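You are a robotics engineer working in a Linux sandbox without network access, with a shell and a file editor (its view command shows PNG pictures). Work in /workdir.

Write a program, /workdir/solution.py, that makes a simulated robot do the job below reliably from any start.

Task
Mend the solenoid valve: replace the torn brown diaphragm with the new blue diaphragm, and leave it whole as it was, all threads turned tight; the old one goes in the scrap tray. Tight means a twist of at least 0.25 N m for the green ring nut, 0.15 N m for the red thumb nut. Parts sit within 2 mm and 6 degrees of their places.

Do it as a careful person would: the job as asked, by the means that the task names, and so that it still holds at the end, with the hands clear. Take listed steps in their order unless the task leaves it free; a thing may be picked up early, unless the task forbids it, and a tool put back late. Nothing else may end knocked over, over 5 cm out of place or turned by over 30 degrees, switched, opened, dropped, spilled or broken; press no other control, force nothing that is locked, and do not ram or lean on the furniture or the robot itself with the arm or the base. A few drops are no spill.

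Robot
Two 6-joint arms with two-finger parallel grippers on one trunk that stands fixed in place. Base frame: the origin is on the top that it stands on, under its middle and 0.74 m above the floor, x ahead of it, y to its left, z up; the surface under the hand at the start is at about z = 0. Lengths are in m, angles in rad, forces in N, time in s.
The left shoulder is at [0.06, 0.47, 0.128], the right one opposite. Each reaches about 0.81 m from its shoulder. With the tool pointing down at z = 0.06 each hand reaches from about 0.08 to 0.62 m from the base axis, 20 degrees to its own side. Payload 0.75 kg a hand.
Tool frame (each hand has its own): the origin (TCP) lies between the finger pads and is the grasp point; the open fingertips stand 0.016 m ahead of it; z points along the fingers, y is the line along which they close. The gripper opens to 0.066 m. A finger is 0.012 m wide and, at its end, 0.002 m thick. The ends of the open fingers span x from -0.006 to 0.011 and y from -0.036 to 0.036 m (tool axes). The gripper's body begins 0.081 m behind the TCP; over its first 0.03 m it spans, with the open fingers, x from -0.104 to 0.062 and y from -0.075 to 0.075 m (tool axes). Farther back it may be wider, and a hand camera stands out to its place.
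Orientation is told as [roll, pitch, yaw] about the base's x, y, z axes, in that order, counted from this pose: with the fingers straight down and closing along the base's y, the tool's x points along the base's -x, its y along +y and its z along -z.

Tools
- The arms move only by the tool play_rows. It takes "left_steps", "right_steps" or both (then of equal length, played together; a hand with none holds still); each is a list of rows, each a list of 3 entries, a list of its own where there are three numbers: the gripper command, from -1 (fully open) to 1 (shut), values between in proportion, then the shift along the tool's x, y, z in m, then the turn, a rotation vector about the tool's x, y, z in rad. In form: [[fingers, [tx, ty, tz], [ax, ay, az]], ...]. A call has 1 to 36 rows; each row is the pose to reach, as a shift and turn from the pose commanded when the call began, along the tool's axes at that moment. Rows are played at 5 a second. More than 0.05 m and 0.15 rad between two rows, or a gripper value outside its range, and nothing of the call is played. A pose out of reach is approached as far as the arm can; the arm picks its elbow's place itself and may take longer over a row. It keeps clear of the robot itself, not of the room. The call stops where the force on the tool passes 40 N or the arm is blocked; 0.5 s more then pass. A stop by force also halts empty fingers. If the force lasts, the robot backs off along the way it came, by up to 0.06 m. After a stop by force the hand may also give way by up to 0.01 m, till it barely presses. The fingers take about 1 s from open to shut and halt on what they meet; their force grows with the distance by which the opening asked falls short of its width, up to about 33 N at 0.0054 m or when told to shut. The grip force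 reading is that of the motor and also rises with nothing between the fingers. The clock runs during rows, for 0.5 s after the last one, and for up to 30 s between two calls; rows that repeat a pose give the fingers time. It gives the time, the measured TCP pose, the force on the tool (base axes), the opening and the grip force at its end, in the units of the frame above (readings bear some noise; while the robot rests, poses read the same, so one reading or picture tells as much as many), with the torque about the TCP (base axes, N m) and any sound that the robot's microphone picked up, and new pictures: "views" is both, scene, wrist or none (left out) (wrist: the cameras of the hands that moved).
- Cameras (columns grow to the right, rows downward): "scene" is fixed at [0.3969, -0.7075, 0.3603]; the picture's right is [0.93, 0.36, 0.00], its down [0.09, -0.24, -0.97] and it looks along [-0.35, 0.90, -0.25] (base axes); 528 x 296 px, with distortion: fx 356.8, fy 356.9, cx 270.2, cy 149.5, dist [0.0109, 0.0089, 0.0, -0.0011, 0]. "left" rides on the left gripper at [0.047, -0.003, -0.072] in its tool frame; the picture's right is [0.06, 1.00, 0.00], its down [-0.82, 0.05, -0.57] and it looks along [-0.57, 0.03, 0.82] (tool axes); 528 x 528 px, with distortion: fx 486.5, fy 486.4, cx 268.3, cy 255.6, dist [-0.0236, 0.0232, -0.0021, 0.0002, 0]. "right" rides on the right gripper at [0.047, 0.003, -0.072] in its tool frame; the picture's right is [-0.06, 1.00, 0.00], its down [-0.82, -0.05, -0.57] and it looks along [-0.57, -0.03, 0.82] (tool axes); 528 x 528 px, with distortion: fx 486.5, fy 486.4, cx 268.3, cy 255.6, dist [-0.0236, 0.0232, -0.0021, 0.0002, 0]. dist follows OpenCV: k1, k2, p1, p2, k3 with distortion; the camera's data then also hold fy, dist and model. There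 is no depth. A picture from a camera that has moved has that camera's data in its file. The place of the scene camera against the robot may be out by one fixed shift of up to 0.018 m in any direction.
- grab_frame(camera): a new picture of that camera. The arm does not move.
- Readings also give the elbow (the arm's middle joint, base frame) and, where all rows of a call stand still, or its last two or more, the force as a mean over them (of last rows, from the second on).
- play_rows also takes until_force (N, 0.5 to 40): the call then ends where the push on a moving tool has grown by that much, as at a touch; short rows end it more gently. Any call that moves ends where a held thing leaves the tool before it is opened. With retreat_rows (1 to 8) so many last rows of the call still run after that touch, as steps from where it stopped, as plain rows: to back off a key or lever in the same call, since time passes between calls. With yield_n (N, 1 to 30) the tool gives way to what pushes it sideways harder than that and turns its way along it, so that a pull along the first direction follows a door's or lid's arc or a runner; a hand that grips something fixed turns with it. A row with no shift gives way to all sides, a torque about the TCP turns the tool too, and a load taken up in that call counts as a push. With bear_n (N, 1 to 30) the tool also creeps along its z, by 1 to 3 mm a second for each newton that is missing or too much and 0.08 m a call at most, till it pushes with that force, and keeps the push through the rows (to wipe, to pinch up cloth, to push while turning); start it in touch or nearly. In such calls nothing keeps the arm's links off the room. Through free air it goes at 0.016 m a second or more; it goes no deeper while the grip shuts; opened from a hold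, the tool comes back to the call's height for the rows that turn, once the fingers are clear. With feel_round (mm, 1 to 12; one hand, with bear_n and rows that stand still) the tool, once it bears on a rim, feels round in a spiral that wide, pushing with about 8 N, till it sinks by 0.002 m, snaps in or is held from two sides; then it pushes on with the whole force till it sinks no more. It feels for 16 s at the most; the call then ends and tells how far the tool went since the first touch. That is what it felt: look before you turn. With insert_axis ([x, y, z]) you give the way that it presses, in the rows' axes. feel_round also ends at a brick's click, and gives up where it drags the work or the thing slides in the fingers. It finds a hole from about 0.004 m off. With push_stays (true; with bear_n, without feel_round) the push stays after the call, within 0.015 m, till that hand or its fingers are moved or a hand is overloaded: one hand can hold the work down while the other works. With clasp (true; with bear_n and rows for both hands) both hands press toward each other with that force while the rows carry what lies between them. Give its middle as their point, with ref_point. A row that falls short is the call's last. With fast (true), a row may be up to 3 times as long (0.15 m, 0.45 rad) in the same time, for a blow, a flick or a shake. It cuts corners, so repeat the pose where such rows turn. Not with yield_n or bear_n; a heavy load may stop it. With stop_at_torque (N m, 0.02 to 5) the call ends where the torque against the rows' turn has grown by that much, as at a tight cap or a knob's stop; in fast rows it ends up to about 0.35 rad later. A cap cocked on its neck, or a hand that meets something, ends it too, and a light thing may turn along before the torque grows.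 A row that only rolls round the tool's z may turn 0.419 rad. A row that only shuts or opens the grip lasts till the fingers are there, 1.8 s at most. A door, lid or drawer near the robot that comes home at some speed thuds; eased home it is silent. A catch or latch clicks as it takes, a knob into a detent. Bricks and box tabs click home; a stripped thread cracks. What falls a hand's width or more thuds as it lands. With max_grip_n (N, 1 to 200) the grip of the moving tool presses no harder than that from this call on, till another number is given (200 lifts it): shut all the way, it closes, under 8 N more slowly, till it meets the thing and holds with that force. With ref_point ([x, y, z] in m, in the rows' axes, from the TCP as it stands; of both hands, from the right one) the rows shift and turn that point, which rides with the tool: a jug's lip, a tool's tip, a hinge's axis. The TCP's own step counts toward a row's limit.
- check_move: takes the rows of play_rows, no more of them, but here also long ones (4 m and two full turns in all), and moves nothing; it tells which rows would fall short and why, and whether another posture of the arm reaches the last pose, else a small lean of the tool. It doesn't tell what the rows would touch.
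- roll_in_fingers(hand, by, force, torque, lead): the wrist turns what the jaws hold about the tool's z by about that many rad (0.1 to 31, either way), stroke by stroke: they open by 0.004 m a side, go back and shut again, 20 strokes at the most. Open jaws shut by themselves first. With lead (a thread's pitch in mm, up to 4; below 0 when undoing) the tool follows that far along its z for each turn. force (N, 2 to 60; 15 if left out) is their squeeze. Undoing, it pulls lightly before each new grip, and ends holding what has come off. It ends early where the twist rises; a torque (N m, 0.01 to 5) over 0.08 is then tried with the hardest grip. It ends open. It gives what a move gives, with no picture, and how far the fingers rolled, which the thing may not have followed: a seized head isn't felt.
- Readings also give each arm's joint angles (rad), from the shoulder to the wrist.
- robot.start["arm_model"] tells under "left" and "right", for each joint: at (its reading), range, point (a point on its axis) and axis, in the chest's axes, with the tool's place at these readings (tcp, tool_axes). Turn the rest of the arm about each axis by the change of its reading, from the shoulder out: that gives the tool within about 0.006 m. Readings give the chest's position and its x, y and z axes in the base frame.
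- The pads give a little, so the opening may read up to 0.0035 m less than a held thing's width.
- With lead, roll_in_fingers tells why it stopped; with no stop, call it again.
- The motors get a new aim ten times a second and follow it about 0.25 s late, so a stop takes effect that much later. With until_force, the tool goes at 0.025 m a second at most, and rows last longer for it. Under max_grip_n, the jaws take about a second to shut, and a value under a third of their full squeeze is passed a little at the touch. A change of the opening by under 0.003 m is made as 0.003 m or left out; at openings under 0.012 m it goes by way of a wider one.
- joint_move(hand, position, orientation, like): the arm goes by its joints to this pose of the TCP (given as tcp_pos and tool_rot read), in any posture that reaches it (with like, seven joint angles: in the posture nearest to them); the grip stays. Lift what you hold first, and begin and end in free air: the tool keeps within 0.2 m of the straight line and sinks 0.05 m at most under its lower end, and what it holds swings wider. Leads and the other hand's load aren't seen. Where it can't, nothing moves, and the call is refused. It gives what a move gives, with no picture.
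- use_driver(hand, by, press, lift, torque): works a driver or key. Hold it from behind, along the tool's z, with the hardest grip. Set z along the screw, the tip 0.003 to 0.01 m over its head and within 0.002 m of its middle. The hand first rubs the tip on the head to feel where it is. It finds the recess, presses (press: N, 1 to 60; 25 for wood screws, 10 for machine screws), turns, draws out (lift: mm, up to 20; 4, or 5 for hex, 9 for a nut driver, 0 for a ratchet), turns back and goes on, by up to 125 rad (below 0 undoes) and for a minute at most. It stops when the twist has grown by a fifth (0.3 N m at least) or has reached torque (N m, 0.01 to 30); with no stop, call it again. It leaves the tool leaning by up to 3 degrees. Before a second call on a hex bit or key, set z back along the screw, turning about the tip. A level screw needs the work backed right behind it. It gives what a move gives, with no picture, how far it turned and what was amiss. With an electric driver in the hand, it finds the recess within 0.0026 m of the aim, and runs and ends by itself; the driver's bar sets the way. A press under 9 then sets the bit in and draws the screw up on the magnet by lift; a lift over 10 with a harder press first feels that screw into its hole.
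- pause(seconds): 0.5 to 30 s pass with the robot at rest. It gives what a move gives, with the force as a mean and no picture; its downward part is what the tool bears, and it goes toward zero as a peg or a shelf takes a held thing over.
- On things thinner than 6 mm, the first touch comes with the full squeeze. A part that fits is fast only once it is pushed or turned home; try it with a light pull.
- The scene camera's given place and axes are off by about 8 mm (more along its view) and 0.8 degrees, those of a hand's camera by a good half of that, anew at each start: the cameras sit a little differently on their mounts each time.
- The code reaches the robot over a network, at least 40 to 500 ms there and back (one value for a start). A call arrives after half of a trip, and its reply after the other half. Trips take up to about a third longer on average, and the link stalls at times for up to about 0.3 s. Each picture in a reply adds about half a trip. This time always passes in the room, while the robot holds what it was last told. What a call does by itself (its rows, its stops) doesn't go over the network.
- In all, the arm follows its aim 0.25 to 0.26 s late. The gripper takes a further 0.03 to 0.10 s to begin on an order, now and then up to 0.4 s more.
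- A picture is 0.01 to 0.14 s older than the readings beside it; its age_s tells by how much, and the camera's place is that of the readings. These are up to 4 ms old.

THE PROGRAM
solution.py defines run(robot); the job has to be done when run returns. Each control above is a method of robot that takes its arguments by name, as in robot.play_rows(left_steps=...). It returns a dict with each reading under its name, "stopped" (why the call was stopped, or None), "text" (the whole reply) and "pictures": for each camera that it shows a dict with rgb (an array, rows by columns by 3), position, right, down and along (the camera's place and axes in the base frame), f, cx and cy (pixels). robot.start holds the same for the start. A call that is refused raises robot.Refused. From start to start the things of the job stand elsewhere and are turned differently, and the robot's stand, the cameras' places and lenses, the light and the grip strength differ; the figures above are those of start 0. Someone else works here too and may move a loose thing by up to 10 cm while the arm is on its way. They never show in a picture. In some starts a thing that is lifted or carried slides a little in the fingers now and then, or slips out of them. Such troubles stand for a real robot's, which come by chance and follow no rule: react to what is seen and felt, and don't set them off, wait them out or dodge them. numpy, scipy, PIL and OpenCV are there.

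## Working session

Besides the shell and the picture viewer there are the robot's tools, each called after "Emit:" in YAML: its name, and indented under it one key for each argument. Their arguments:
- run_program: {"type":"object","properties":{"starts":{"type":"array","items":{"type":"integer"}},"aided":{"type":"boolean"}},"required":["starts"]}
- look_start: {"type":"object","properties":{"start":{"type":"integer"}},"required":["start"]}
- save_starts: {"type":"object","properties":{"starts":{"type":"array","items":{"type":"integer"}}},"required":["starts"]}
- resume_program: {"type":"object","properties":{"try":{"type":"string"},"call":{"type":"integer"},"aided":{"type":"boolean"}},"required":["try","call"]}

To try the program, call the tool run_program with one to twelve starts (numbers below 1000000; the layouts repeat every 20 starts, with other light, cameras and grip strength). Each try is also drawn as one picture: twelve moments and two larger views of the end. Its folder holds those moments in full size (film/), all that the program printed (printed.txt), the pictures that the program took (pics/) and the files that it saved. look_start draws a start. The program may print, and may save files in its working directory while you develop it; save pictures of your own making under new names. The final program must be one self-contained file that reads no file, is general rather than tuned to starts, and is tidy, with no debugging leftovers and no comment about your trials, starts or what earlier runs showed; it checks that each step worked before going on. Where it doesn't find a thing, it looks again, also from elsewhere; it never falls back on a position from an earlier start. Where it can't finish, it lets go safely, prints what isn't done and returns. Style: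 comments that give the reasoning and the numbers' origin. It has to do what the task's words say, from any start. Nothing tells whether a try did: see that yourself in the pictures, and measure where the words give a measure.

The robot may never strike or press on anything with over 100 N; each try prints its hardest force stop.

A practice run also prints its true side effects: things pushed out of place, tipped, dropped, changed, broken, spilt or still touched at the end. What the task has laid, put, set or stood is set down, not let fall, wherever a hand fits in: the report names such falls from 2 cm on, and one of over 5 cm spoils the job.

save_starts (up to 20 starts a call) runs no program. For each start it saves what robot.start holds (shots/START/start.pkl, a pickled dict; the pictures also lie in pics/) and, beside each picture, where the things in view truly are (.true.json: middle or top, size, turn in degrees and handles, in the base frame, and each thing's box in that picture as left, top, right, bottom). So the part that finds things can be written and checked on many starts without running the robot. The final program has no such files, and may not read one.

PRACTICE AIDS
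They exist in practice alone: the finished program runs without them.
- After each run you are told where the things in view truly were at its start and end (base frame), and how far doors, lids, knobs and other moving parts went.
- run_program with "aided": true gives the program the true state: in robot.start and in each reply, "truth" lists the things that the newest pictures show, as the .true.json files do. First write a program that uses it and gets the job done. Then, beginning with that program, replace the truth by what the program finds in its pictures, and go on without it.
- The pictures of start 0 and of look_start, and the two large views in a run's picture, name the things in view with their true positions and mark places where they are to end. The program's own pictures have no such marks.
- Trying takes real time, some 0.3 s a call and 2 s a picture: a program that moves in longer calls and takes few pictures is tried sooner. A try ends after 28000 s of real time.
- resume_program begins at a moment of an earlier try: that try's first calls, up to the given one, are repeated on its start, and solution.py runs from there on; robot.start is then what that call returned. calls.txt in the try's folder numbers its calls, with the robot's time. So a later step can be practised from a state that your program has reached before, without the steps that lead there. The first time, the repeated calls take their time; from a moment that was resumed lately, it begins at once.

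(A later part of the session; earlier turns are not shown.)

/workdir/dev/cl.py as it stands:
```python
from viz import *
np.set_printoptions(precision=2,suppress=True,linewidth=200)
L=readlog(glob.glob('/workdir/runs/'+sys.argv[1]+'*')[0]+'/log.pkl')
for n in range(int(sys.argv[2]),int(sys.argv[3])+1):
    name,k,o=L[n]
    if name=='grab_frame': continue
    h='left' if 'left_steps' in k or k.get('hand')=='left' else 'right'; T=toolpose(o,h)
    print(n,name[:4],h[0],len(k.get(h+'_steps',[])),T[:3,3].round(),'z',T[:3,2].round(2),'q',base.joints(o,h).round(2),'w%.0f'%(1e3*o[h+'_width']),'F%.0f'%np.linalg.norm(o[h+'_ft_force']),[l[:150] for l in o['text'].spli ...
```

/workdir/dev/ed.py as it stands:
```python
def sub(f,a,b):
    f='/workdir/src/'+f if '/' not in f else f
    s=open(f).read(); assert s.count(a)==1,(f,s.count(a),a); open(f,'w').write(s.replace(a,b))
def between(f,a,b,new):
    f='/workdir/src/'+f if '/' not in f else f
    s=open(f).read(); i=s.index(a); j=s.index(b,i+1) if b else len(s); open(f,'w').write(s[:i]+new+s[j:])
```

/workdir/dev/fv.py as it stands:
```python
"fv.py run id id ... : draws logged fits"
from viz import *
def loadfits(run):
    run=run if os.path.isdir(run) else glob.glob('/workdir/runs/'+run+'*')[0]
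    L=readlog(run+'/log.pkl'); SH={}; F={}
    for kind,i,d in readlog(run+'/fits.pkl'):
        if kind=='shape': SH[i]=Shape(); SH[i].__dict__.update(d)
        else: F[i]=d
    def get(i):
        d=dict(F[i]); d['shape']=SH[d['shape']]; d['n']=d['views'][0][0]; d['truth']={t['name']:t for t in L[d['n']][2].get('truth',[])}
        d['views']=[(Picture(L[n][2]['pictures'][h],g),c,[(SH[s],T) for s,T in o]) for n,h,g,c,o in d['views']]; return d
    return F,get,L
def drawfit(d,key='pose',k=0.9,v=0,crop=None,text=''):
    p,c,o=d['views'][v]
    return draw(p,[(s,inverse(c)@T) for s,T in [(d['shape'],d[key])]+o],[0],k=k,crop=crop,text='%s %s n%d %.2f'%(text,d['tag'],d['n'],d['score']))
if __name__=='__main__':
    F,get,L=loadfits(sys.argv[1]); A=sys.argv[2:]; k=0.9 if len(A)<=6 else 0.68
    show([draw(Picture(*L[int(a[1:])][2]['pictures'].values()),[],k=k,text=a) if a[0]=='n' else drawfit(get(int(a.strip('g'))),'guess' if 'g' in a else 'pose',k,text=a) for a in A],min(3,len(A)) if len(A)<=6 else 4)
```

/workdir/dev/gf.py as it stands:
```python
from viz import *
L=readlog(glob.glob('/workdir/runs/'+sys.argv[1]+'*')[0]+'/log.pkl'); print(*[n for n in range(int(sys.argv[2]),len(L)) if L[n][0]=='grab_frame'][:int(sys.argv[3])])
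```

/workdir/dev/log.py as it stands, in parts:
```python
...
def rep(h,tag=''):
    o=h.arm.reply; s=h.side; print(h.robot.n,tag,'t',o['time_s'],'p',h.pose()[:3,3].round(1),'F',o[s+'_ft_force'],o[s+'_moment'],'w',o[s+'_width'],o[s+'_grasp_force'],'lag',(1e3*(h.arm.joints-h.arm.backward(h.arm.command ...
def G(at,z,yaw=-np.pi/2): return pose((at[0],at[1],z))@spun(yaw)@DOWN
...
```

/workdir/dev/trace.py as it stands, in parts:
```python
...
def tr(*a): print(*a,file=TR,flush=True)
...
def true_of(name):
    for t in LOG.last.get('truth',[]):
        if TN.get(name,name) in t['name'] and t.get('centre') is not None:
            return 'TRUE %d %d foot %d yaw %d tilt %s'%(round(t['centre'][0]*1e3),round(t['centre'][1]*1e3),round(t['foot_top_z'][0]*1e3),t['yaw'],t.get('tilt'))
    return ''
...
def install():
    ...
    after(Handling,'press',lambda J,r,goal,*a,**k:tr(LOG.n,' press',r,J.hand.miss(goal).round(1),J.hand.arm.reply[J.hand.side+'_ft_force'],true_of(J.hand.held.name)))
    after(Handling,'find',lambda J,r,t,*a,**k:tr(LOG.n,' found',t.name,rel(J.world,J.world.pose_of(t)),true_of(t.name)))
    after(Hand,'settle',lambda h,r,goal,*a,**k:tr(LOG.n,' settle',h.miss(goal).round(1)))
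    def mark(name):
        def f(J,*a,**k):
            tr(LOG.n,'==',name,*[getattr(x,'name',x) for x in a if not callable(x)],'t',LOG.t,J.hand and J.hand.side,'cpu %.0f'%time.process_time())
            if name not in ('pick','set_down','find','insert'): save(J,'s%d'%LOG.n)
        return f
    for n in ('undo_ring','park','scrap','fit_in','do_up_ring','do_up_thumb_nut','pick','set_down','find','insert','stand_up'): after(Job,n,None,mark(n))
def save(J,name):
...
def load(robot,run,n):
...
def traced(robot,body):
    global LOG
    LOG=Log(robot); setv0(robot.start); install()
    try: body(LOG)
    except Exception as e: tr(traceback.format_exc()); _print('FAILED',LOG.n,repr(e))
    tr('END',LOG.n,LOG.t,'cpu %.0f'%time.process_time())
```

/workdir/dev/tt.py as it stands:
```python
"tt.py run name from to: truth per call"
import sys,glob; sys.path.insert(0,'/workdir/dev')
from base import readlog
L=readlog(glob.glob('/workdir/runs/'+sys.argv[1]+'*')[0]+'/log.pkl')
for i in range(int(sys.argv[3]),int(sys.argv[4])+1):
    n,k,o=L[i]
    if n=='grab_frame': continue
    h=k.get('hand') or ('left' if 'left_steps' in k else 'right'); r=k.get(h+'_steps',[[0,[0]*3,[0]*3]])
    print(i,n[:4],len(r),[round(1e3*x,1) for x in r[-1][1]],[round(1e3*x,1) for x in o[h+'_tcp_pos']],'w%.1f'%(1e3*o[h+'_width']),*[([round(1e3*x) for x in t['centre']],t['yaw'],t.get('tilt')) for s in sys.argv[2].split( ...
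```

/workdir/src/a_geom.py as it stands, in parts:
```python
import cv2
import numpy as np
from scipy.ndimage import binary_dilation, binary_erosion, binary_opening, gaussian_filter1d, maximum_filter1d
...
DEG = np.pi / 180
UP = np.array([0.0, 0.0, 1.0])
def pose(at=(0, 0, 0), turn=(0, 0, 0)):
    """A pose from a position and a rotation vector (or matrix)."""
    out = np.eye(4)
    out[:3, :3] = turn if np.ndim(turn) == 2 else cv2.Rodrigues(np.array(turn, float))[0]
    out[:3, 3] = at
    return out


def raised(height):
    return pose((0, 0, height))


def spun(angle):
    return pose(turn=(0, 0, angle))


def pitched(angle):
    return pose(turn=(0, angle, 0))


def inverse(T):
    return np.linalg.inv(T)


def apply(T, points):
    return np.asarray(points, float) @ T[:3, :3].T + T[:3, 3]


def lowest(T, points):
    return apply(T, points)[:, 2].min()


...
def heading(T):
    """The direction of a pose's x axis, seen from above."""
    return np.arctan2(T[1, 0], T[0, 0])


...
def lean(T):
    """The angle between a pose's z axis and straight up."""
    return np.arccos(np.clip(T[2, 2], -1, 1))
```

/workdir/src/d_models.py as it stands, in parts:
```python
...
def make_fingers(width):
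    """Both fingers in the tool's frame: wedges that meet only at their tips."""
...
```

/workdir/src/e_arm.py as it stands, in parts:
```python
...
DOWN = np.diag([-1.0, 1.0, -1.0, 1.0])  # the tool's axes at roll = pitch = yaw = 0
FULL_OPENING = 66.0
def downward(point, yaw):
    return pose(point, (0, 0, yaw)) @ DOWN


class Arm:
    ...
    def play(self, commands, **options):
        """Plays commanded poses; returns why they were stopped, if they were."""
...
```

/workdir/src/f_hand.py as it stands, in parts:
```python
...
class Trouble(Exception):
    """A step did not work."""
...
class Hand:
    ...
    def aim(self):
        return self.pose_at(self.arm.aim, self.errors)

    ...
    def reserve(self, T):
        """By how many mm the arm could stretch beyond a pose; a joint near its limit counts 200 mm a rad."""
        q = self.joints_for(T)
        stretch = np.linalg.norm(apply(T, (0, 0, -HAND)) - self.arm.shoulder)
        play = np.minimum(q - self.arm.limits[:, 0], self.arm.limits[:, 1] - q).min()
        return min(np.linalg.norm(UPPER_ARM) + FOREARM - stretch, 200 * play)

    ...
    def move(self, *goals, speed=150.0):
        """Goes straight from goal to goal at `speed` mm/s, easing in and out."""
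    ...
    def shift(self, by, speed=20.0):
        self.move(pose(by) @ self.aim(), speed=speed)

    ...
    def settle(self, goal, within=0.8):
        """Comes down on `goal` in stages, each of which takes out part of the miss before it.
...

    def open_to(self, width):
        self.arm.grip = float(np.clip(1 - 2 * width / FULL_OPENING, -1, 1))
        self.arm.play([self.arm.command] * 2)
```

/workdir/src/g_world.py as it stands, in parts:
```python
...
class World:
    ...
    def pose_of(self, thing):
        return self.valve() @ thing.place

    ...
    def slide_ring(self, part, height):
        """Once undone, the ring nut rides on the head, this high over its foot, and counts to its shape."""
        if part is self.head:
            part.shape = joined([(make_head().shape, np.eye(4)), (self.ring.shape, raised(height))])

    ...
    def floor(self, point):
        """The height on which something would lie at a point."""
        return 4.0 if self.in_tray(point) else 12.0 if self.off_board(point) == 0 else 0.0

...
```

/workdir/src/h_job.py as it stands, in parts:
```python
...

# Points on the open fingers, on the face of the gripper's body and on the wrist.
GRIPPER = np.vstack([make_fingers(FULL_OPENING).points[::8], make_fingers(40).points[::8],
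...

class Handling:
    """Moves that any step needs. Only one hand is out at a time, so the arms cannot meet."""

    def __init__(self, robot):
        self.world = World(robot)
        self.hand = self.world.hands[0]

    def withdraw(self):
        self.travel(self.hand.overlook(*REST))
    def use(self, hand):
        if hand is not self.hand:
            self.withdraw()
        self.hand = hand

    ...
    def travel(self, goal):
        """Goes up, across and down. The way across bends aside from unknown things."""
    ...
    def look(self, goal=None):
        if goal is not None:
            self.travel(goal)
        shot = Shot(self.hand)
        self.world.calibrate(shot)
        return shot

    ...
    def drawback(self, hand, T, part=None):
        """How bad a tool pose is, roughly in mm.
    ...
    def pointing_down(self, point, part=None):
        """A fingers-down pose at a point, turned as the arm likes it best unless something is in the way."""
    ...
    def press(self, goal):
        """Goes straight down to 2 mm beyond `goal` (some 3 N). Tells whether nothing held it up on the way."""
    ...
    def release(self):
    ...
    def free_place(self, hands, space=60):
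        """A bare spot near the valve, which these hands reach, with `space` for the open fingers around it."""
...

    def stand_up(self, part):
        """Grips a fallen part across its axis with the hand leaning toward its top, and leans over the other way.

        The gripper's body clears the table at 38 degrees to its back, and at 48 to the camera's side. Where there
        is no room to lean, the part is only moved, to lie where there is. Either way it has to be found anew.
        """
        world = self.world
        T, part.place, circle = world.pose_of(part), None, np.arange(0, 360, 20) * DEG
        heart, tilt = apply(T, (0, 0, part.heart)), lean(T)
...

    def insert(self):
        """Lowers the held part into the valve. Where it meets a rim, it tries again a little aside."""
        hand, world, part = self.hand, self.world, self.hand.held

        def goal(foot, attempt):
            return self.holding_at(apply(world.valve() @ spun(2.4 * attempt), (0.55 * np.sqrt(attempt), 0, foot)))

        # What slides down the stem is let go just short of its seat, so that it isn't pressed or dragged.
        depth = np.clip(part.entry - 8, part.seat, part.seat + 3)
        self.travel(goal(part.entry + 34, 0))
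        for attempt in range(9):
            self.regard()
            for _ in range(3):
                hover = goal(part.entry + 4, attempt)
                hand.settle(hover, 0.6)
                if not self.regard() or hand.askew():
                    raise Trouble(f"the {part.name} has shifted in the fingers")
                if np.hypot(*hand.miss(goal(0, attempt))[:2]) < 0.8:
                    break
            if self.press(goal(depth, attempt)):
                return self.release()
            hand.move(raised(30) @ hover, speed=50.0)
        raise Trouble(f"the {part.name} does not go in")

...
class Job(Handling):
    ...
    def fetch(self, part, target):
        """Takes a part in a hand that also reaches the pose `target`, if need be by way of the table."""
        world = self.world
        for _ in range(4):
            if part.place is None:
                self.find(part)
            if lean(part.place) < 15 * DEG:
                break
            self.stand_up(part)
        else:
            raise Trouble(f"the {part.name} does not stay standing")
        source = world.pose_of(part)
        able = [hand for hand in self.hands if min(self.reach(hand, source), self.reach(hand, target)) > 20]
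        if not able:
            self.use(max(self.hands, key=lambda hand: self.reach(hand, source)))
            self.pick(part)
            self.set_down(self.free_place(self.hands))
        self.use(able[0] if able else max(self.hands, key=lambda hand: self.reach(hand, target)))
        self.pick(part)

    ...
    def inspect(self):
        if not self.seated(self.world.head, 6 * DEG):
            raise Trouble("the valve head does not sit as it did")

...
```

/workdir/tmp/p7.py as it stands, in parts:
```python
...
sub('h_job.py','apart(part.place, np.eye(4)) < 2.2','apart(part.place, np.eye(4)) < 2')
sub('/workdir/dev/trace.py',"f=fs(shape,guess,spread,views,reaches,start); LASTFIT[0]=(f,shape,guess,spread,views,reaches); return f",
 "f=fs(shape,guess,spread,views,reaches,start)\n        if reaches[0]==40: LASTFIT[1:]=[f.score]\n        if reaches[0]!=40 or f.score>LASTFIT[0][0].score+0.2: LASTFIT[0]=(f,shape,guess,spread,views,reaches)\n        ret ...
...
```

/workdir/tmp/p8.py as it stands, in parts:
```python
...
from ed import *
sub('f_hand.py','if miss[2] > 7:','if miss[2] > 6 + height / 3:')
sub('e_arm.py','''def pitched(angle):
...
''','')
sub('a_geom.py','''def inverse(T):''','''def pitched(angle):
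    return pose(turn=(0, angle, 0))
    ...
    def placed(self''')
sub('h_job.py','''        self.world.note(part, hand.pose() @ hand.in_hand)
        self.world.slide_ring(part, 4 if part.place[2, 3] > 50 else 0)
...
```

```bash
cd /workdir/dev; python3 cl.py 055_start144 126 204 | cut -c1-125 | awk '$1<=128 || ($1>=159 && $1<=162) || ($1>=185 && $1<=202)'; python3 tt.py 055_start144 bonnet 190 202 | cut -d' ' -f1,10-
```

```text
126 play l 2 [301. 144. 120.] z [ 0.05  0.   -1.  ] q [ 0.96  0.19  1.7  -0.05  1.23 -0.65] w31 F3 []
127 play l 6 [301. 144. 140.] z [ 0.05  0.01 -1.  ] q [ 0.96  0.18  1.64 -0.05  1.31 -0.65] w31 F11 []
128 play l 11 [394. 145. 176.] z [ 0.05  0.02 -1.  ] q [ 0.79  0.36  1.25 -0.05  1.51 -0.81] w0 F3 ['heard: thud']
159 play l 16 [129. 178.  88.] z [ 0.05 -0.02 -1.  ] q [ 1.37 -0.09  2.17 -0.05  1.04  1.06] w66 F7 []
160 play l 2 [129. 178.  87.] z [ 0.05 -0.02 -1.  ] q [ 1.37 -0.09  2.17 -0.05  1.04  1.06] w44 F4 []
161 play l 9 [133. 180.  44.] z [-0.54  0.18 -0.83] q [1.06 0.28 1.98 0.4  1.36 0.56] w44 F25 []
162 play l 5 [133. 177.  42.] z [-0.53  0.17 -0.83] q [1.07 0.28 1.98 0.4  1.35 0.58] w44 F3 []
185 play l 10 [135. 180.  41.] z [-0.66  0.24 -0.71] q [ 1.02  0.39  1.9   0.46  1.51 -2.66] w44 F13 []
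186 play l 5 [134. 181.  26.] z [-0.66  0.23 -0.71] q [ 1.02  0.43  1.91  0.46  1.47 -2.67] w44 F6 []
187 play l 3 [134. 182.  17.] z [-0.66  0.24 -0.71] q [ 1.02  0.45  1.92  0.46  1.44 -2.68] w44 F6 []
188 play l 2 [132. 183.  12.] z [-0.67  0.24 -0.7 ] q [ 1.02  0.46  1.92  0.46  1.44 -2.69] w44 F9 []
189 play l 2 [134. 180.  11.] z [-0.67  0.24 -0.71] q [ 1.02  0.47  1.91  0.46  1.44 -2.7 ] w44 F16 []
190 play l 6 [134. 181.  37.] z [-0.67  0.24 -0.7 ] q [ 1.02  0.41  1.9   0.46  1.51 -2.66] w44 F9 []
191 play l 5 [134. 182.  26.] z [-0.66  0.24 -0.71] q [ 1.02  0.43  1.91  0.46  1.47 -2.67] w44 F5 []
192 play l 3 [133. 182.  17.] z [-0.66  0.24 -0.71] q [ 1.02  0.45  1.92  0.46  1.45 -2.68] w44 F6 []
193 play l 2 [132. 181.  13.] z [-0.66  0.24 -0.71] q [ 1.02  0.46  1.92  0.46  1.44 -2.68] w44 F6 []
194 play l 2 [132. 182.  11.] z [-0.66  0.24 -0.71] q [ 1.02  0.46  1.92  0.46  1.44 -2.7 ] w44 F11 []
195 play l 2 [133. 182.  11.] z [-0.67  0.23 -0.71] q [ 1.02  0.46  1.92  0.47  1.44 -2.7 ] w23 F11 []
196 play l 13 [124. 176.  84.] z [ 0.04 -0.01 -1.  ] q [ 1.39 -0.08  2.16 -0.05  1.04 -2.08] w23 F15 []
197 play l 36 [133. 176. 141.] z [ 0.05 -0.01 -1.  ] q [ 1.36 -0.15  2.04 -0.05  1.24  1.33] w23 F5 []
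198 play l 1 [133. 176. 134.] z [ 0.05 -0.01 -1.  ] q [ 1.36 -0.14  2.05 -0.05  1.21  1.33] w23 F5 []
199 play l 12 [137. 183.  98.] z [-0.8   0.03 -0.6 ] q [0.89 0.28 1.95 0.65 1.62 0.63] w23 F13 []
200 play l 5 [137. 184.  89.] z [-0.8   0.03 -0.6 ] q [0.89 0.29 1.96 0.65 1.6  0.62] w23 F19 []
201 play l 4 [136. 182.  88.] z [-0.79  0.02 -0.61] q [0.9  0.29 1.96 0.65 1.59 0.63] w23 F4 []
202 join l 0 [136. 182.  88.] z [-0.79  0.02 -0.61] q [0.9  0.29 1.96 0.65 1.59 0.63] w23 F3 []
190 w43.9 ([96, 196, 26], -114.0, 112)
191 w43.9 ([96, 196, 26], -114.0, 112)
192 w43.9 ([96, 196, 26], -114.0, 112)
193 w43.9 ([96, 196, 26], -114.0, 112)
194 w43.8 ([96, 196, 26], -114.0, 112)
195 w23.0 ([95, 195, 26], -117.0, 112)
196 w23.0 ([92, 196, 57], -100.0, 65)
197 w23.0 ([167, 182, 114], 97.0, 65)
198 w23.0 ([167, 182, 106], 97.0, 65)
199 w23.0 ([139, 180, 63], 110.0, 9)
200 w23.0 ([138, 181, 54], 111.0, 9)
201 w23.0 ([138, 180, 53], 111.0, 9)
202 w23.0 ([138, 180, 53], 111.0, 9)
```

```bash
cd /workdir; cat > dev/piv.py <<'E'
def run(robot):
    def body(r):
        J=load(r,RUN,STATE); W=J.world; h=J.hand; part=W.head
        def rep(s): tr('PRINT',s,'w %.1f'%h.arm.width,h.arm.reply[h.side+'_grasp_force'],h.pose()[:3,3].round(),true_of('valve head'))
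        T=W.pose_of(part); heart=apply(T,(0,0,70)); yaw=np.arctan2(T[1,2],T[0,2]); tr('PRINT',heart)
        G=downward(np.r_[heart[:2],18],yaw)@pose((-3,0,0))
        J.travel(raised(60)@G); h.open_to(40); h.settle(G); h.arm.grip=1.0
        h.arm.play([h.arm.command]*2,max_grip_n=10); rep('shut')
        h.shift((0,0,45),40.); J.look(); rep('lift')
        for f in (7,5,4,3,2,1.5,1):
            h.arm.play([h.arm.command]*4,max_grip_n=f); rep(f)
    traced(robot,body)
E
./mka piv 055_start144 158
```

```text
try=runs/055_start144 call=158
```

Emit:
resume_program:
  try: "runs/055_start144"
  call: 158
  aided: true

```text
start 144: the program ran to its end; ended at 270 s after 16 calls; force stops 0; side effects: tv nut is still touched; picture: runs/056_start144/film.png
truly, at the start (base frame, m): new blue diaphragm middle [0.137, 0.047, 0.013], turned -46.0 degrees; grey valve bonnet middle [0.3, 0.15, 0.097], turned -90.0 degrees; solenoid coil middle [0.3, 0.141, 0.11], turned -90.0 degrees; green ring nut middle [0.3, 0.15, 0.065], turned -90.0 degrees; red thumb nut middle [0.3, 0.15, 0.13], turned -90.0 degrees; leaflet middle [0.621, 0.097, 0.133], turned -96.0 degrees
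truly, at the end (base frame, m): white backing plate middle [0.3, 0.15, 0.068], turned -90.0 degrees; valve spring middle [0.301, 0.149, 0.084], turned -89.0 degrees; grey valve bonnet middle [0.091, 0.197, 0.038], turned -96.0 degrees; solenoid coil middle [0.102, 0.185, 0.042], turned -96.0 degrees; green ring nut middle [0.084, 0.199, 0.032], turned 73.0 degrees; red thumb nut middle [0.119, 0.189, 0.055], turned -96.0 degrees; torn brown diaphragm middle [0.3, 0.15, 0.071], turned -90.0 degrees; scrap tray middle [0.335, -0.101, 0.018], turned -58.0 degrees
```

```bash
cd /workdir; ./tv 056
```

```text
PRINT [121.96 187.22   9.07]
PRINT shut w 23.4 8.3 [125. 187.  17.] TRUE 92 196 foot -18 yaw -112 tilt 112
PRINT lift w 23.4 8.7 [125. 188.  59.] TRUE 91 197 foot -8 yaw -97 tilt 61
PRINT 7 w 23.4 7.9 [125. 188.  59.] TRUE 91 197 foot -8 yaw -97 tilt 61
PRINT 5 w 23.5 6.0 [125. 188.  60.] TRUE 91 197 foot -8 yaw -96 tilt 60
PRINT 4 w 23.5 6.1 [125. 188.  60.] TRUE 91 197 foot -8 yaw -96 tilt 60
PRINT 3 w 23.7 3.3 [125. 188.  60.] TRUE 91 197 foot -8 yaw -96 tilt 60
PRINT 2 w 23.7 3.8 [125. 188.  60.] TRUE 91 197 foot -8 yaw -96 tilt 60
PRINT 1.5 w 23.7 3.2 [125. 188.  60.] TRUE 91 197 foot -8 yaw -96 tilt 60
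PRINT 1 w 23.7 2.8 [125. 188.  60.] TRUE 91 197 foot -8 yaw -96 tilt 60
END 16 269.6
```

```bash
cd /workdir; sed -i 's/h.shift((0,0,45),40.)/h.shift((0,0,80),40.)/' dev/piv.py; ./mka piv 055_start144 158
```

```text
try=runs/055_start144 call=158
```

Emit:
resume_program:
  try: "runs/055_start144"
  call: 158
  aided: true

```text
start 144: the program ran to its end; ended at 271 s after 16 calls; force stops 0; side effects: tv nut is still touched; picture: runs/057_start144/film.png
truly, at the start (base frame, m): new blue diaphragm middle [0.137, 0.047, 0.013], turned -46.0 degrees; grey valve bonnet middle [0.3, 0.15, 0.097], turned -90.0 degrees; solenoid coil middle [0.3, 0.141, 0.11], turned -90.0 degrees; green ring nut middle [0.3, 0.15, 0.065], turned -90.0 degrees; red thumb nut middle [0.3, 0.15, 0.13], turned -90.0 degrees; leaflet middle [0.621, 0.097, 0.133], turned -96.0 degrees
truly, at the end (base frame, m): new blue diaphragm middle [0.137, 0.047, 0.013], turned -46.0 degrees; white backing plate middle [0.3, 0.15, 0.068], turned -90.0 degrees; valve spring middle [0.301, 0.149, 0.084], turned -89.0 degrees; grey valve bonnet middle [0.111, 0.191, 0.054], turned -88.0 degrees; solenoid coil middle [0.114, 0.181, 0.067], turned -88.0 degrees; green ring nut middle [0.11, 0.192, 0.045], turned 83.0 degrees; red thumb nut middle [0.118, 0.189, 0.087], turned -88.0 degrees; torn brown diaphragm middle [0.3, 0.15, 0.071], turned -90.0 degrees; scrap tray middle [0.335, -0.101, 0.018], turned -58.0 degrees
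```

```bash
cd /workdir; ./tv 057
```

```text
PRINT [121.96 187.22   9.07]
PRINT shut w 23.4 8.7 [125. 186.  17.] TRUE 91 195 foot -18 yaw -112 tilt 112
PRINT lift w 23.3 8.7 [124. 187.  95.] TRUE 105 193 foot 10 yaw -89 tilt 23
PRINT 7 w 23.3 8.3 [124. 187.  95.] TRUE 105 193 foot 10 yaw -89 tilt 23
PRINT 5 w 23.4 6.4 [124. 187.  96.] TRUE 107 192 foot 11 yaw -88 tilt 19
PRINT 4 w 23.4 5.9 [124. 187.  96.] TRUE 107 192 foot 11 yaw -88 tilt 19
PRINT 3 w 23.7 3.9 [124. 187.  97.] TRUE 111 191 foot 13 yaw -88 tilt 12
PRINT 2 w 23.7 3.5 [124. 187.  97.] TRUE 111 191 foot 13 yaw -88 tilt 12
PRINT 1.5 w 23.7 3.6 [124. 187.  97.] TRUE 111 191 foot 13 yaw -88 tilt 12
PRINT 1 w 23.7 3.1 [124. 187.  97.] TRUE 111 191 foot 13 yaw -88 tilt 12
END 16 270.5
```

```bash
cd /workdir/dev; python3 - <<'E'
from ed import *
between('f_hand.py','    def open_to',None,'''    def open_to(self, width, force=200):
        """Sets the opening, and the most that the grip may press; 200 N stands for no limit."""
        self.arm.grip = float(np.clip(1 - 2 * width / FULL_OPENING, -1, 1))
        self.arm.play([self.arm.command] * (2 if force == 200 else 6), max_grip_n=force)


''')
between('h_job.py','# Points on the open fingers','class Handling','''# Points on the open fingers, around the gripper's body (with 5 mm to spare) and on the wrist.
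GRIPPER = np.vstack([make_fingers(FULL_OPENING).points[::8], make_fingers(40).points[::8],
                     np.mgrid[-109:67:10j, -80:80:9j, -126:-76:3j].reshape(3, -1).T,
                     np.mgrid[-45:45:2j, -40:40:5j, -240:-140:6j].reshape(3, -1).T])


def leaning(point, yaw, side, angle, tilt=0.0, bank=0.0):
    """The tool pose with the pads at a point that leans by `angle` toward `yaw`, its camera up (`side` 0) or down.

    `bank` turns it about an axis that leans the same way by `tilt`.
    """
    turn = pitched(tilt) @ spun(bank) @ pitched(angle - tilt) @ spun(side * np.pi) @ DOWN
    return pose(point, (0, 0, yaw)) @ turn @ pose((-2, 0, -6))


''')
between('h_job.py','    def stand_up','    def insert','''    def grip_fallen(self, part, leans, opening, force=200):
        """Grips a fallen part across its axis, with the first (side, angle) of `leans` that has room, and returns that."""
        world = self.world
        T, part.place = world.pose_of(part), None
        heart, tilt = apply(T, (0, 0, part.heart)), lean(T)
        yaws = [np.arctan2(T[1, 2], T[0, 2])] if tilt < 165 * DEG else np.arange(0, 360, 30) * DEG
        grips = []
        for hand, yaw, (side, angle), bank in product(world.hands, yaws, leans, (0, -25 * DEG, 25 * DEG)):
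            above, goal = leaning(heart + 70 * UP, yaw, side, 0, tilt, bank), leaning(heart, yaw, side, angle, tilt, bank)
            cost = (max(self.drawback(hand, above), self.drawback(hand, goal)) - 0.01 * hand.reserve(goal)
                    + (hand is not self.hand) + 3 * leans.index((side, angle)) + 10 * abs(bank))
            grips.append((cost, hand, above, goal, side, angle))
        cost, hand, above, goal, side, angle = min(grips, key=lambda grip: grip[0])
        if cost > 60:
            raise Trouble(f"the {part.name} lies where no hand gets at it")
        self.use(hand)
        self.travel(above)
        hand.open_to(opening)
        too_deep = max(world.floor(heart) + 1.5 - lowest(goal, make_fingers(opening).points), 0)
        hand.settle(goal @ raised(too_deep / goal[2, 2]), 1.5)
        hand.open_to(0, force)
        hand.held, hand.in_hand = part, inverse(hand.pose()) @ T
        hand.move(raised(30) @ hand.aim(), downward(np.r_[T[:2, 3], above[2, 3] + 10], heading(above @ DOWN)), speed=50.0)
        return side, angle

    def swing_up(self, head):
        """Lifts the fallen head by its thumb nut. Held with 3 N, it hangs within 12 degrees of upright."""
        # Where it lies with its top down by over 22 degrees, the ring nut overhangs the thumb nut.
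        angle = max(lean(head.place) - 115 * DEG, 0)
        self.grip_fallen(head, [(0, angle), (1, angle)], 42, 10)
        hand = self.hand
        hand.in_hand = raised(head.heart + 6) @ DOWN
        self.world.slide_ring(head, -5)
        hand.open_to(0, 3)
        hand.open_to(0)
        goal = self.pointing_down(self.free_place([hand]) + (head.heart + 6) * UP)
        self.travel(raised(14) @ goal)
        hand.open_to(0, 3)
        self.press(goal)
        self.release()

    def tip_up(self, part):
        """Grips a light fallen part with the hand leaning toward its top, and leans over the other way.

        The gripper's body clears the table at 38 degrees to its back, and at 48 to the camera's side.
        Where there is no room to lean, the part is only moved, to lie where there is.
        """
        turn = max(lean(part.place) - part.rights, 0)
        leans = [(0, min(38 * DEG, turn)), (1, min(48 * DEG, turn)), (0, 0), (1, 0)]
        side, angle = self.grip_fallen(part, leans, 2 * part.radius + 20)
        hand, back = self.hand, angle - turn if angle else 0
        place = self.free_place([hand], 115) + part.heart * UP

        def cost(yaw):
            T = leaning(place, yaw, side, back or 38 * DEG)
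            return self.drawback(hand, T) + self.drawback(hand, leaning(place, yaw, side, 0)) - 0.01 * hand.reserve(T)

        yaw = min(np.arange(0, 360, 20) * DEG, key=cost)
        if cost(yaw) > 60:
            raise Trouble(f"there is no room to stand the {part.name} up")
        goal = leaning(place, yaw, side, back)
        place -= min(lowest(goal @ hand.in_hand, part.shape.points), lowest(goal, GRIPPER)) * UP
        self.travel(leaning(place + 50 * UP, yaw, side, 0))
        hand.settle(leaning(place, yaw, side, back), 1.5)
        self.release()
        hand.move(leaning(place + 80 * UP, yaw, side, 0))

''')
sub('h_job.py','''            self.stand_up(part)
''','''            (self.swing_up if part is world.head else self.tip_up)(part)
            part.place = None
''')
sub('a_geom.py','import cv2\n','from itertools import product\n\nimport cv2\n')
sub('/workdir/dev/trace.py',"'stand_up')","'swing_up','tip_up')")
E
cd ..; TRIES=3 ./mk 055_start144 136 2 3
```

```text
try=runs/055_start144 call=136
```

Emit:
resume_program:
  try: "runs/055_start144"
  call: 136
  aided: true

```text
start 144: the program ran to its end; ended at 399 s after 98 calls; force stops 0; side effects: none; picture: runs/058_start144/film.png
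truly, at the start (base frame, m): new blue diaphragm middle [0.137, 0.047, 0.013], turned -46.0 degrees; grey valve bonnet middle [0.3, 0.15, 0.097], turned -90.0 degrees; solenoid coil middle [0.3, 0.141, 0.11], turned -90.0 degrees; green ring nut middle [0.3, 0.15, 0.065], turned -90.0 degrees; red thumb nut middle [0.3, 0.15, 0.13], turned -90.0 degrees; leaflet middle [0.621, 0.097, 0.133], turned -96.0 degrees
truly, at the end (base frame, m): new blue diaphragm middle [0.137, 0.047, 0.013], turned -46.0 degrees; white backing plate middle [0.3, 0.15, 0.068], turned -90.0 degrees; valve spring middle [0.301, 0.149, 0.084], turned -89.0 degrees; grey valve bonnet middle [0.403, 0.142, 0.025], turned -101.0 degrees; solenoid coil middle [0.414, 0.132, 0.018], turned -102.0 degrees; green ring nut middle [0.396, 0.142, 0.031], turned 77.0 degrees; red thumb nut middle [0.434, 0.14, 0.013], turned -102.0 degrees; torn brown diaphragm middle [0.3, 0.15, 0.071], turned -90.0 degrees; scrap tray top [0.335, -0.101, 0.004], turned -58.0 degrees; leaflet middle [0.621, 0.097, 0.133], turned -96.0 degrees; scrap tray middle [0.335, -0.101, 0.018], turned -58.0 degrees
FAILED 98 AssertionError()
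```

```bash
cd /workdir; ./tv 058; grep -v "  cal" runs/055_start149/trace.txt | grep -B8 -A3 "fingers missed" | cut -c1-150; cd dev; python3 spot.py 055_start149 spring $(python3 gf.py 055_start149 322 6)
```

```text
0 == park valve head t 0 left
0 == swing_up valve head t 0 left
STOPPED 8 stopped in row 15 (left hand): the held thing left the tool; the commanded pose is now the measured one
PRINT Trouble: the valve head slipped out of the fingers
12 == park valve head t 225.9 left
16  measure valve head False #3 0.03/667 303.1 145.4 64.0 yaw -94 lean 8.7 TRUE 430 179 foot -18 yaw 141 tilt 112
20  found valve head 446.7 205.9 38.3 yaw 140 lean 113.0 TRUE 430 179 foot -18 yaw 141 tilt 112
20 == swing_up valve head t 240.1 left
35  press True [-0.9 -0.7 -1.1] [1.5, -1.1, 4.0] TRUE 383 177 foot 37 yaw -133 tilt 86
43  found valve head 403.9 193.4 37.4 yaw -177 lean 112.1 TRUE 410 162 foot -18 yaw -176 tilt 112
43 == swing_up valve head t 285.2 left
STOPPED 52 stopped in row 6 (left hand): the held thing left the tool; the commanded pose is now the measured one
PRINT Trouble: the valve head slipped out of the fingers
58 == park valve head t 316.5 left
62  found valve head 389.8 256.4 33.6 yaw 172 lean 108.7 TRUE 396 224 foot -18 yaw -174 tilt 108
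62 == swing_up valve head t 325.8 left
78  press True [-1.3 -0.4 -1.9] [1.7, -0.1, 4.3] TRUE 382 178 foot 14 yaw -129 tilt 60
86  found valve head 371.0 147.0 35.0 yaw -110 lean 110.3 TRUE 403 143 foot -18 yaw -105 tilt 109
86 == swing_up valve head t 371.0 left
STOPPED 94 stopped in row 9 (left hand): the held thing left the tool; the commanded pose is now the measured one
PRINT Trouble: the valve head slipped out of the fingers
Traceback (most recent call last):
AssertionError
END 98 398.9
286  settle [ 0.4 -0.6  0.9]
287  regard #84 0.98/196 [-0.3  0.  19.2] [0.1 0.2] w 19.5 150.1 99.5 89.1 yaw 90 lean 0.2 TRUE 150 100 foot 89 yaw 91 tilt 0 True 0.98
294  press True [ 0.4 -0.9 -3.5] [-0.1, -4.2, 8.8] TRUE 150 99 foot 61 yaw 91 tilt 0
302  measure white backing plate True #87 0.91/171 149.9 99.0 61.3 yaw 90 lean 0.8 TRUE 150 99 foot 61 yaw 91 tilt 0
302 == fit_in spring t 451.2 left cpu 27
302 == pick spring t 451.2 left cpu 27
305  measure spring True #88 0.58/108 262.5 188.6 1.5 yaw 90 lean 1.5 TRUE 262 189 foot 0 yaw 91 tilt 0
310  settle [-0.6 -0.4 -0.6]
PRINT Trouble: the fingers missed the spring
314 == fit_in spring t 472.6 left cpu 27
318  measure white backing plate True #91 0.91/175 149.8 98.9 61.1 yaw 90 lean 0.8 TRUE 150 99 foot 61 yaw 91 tilt 0
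318 == pick spring t 479.0 left cpu 28
326 0.4s None [(array([263., 250.,  10.]), 0, 90.0)]
328 0.5s None [(array([263., 250.,  10.]), 0, 90.0)]
330 0.4s None [(array([263., 250.,  10.]), 0, 90.0)]
332 0.6s None [(array([263., 250.,  10.]), 0, 90.0)]
334 0.4s None []
336 0.4s None []
```

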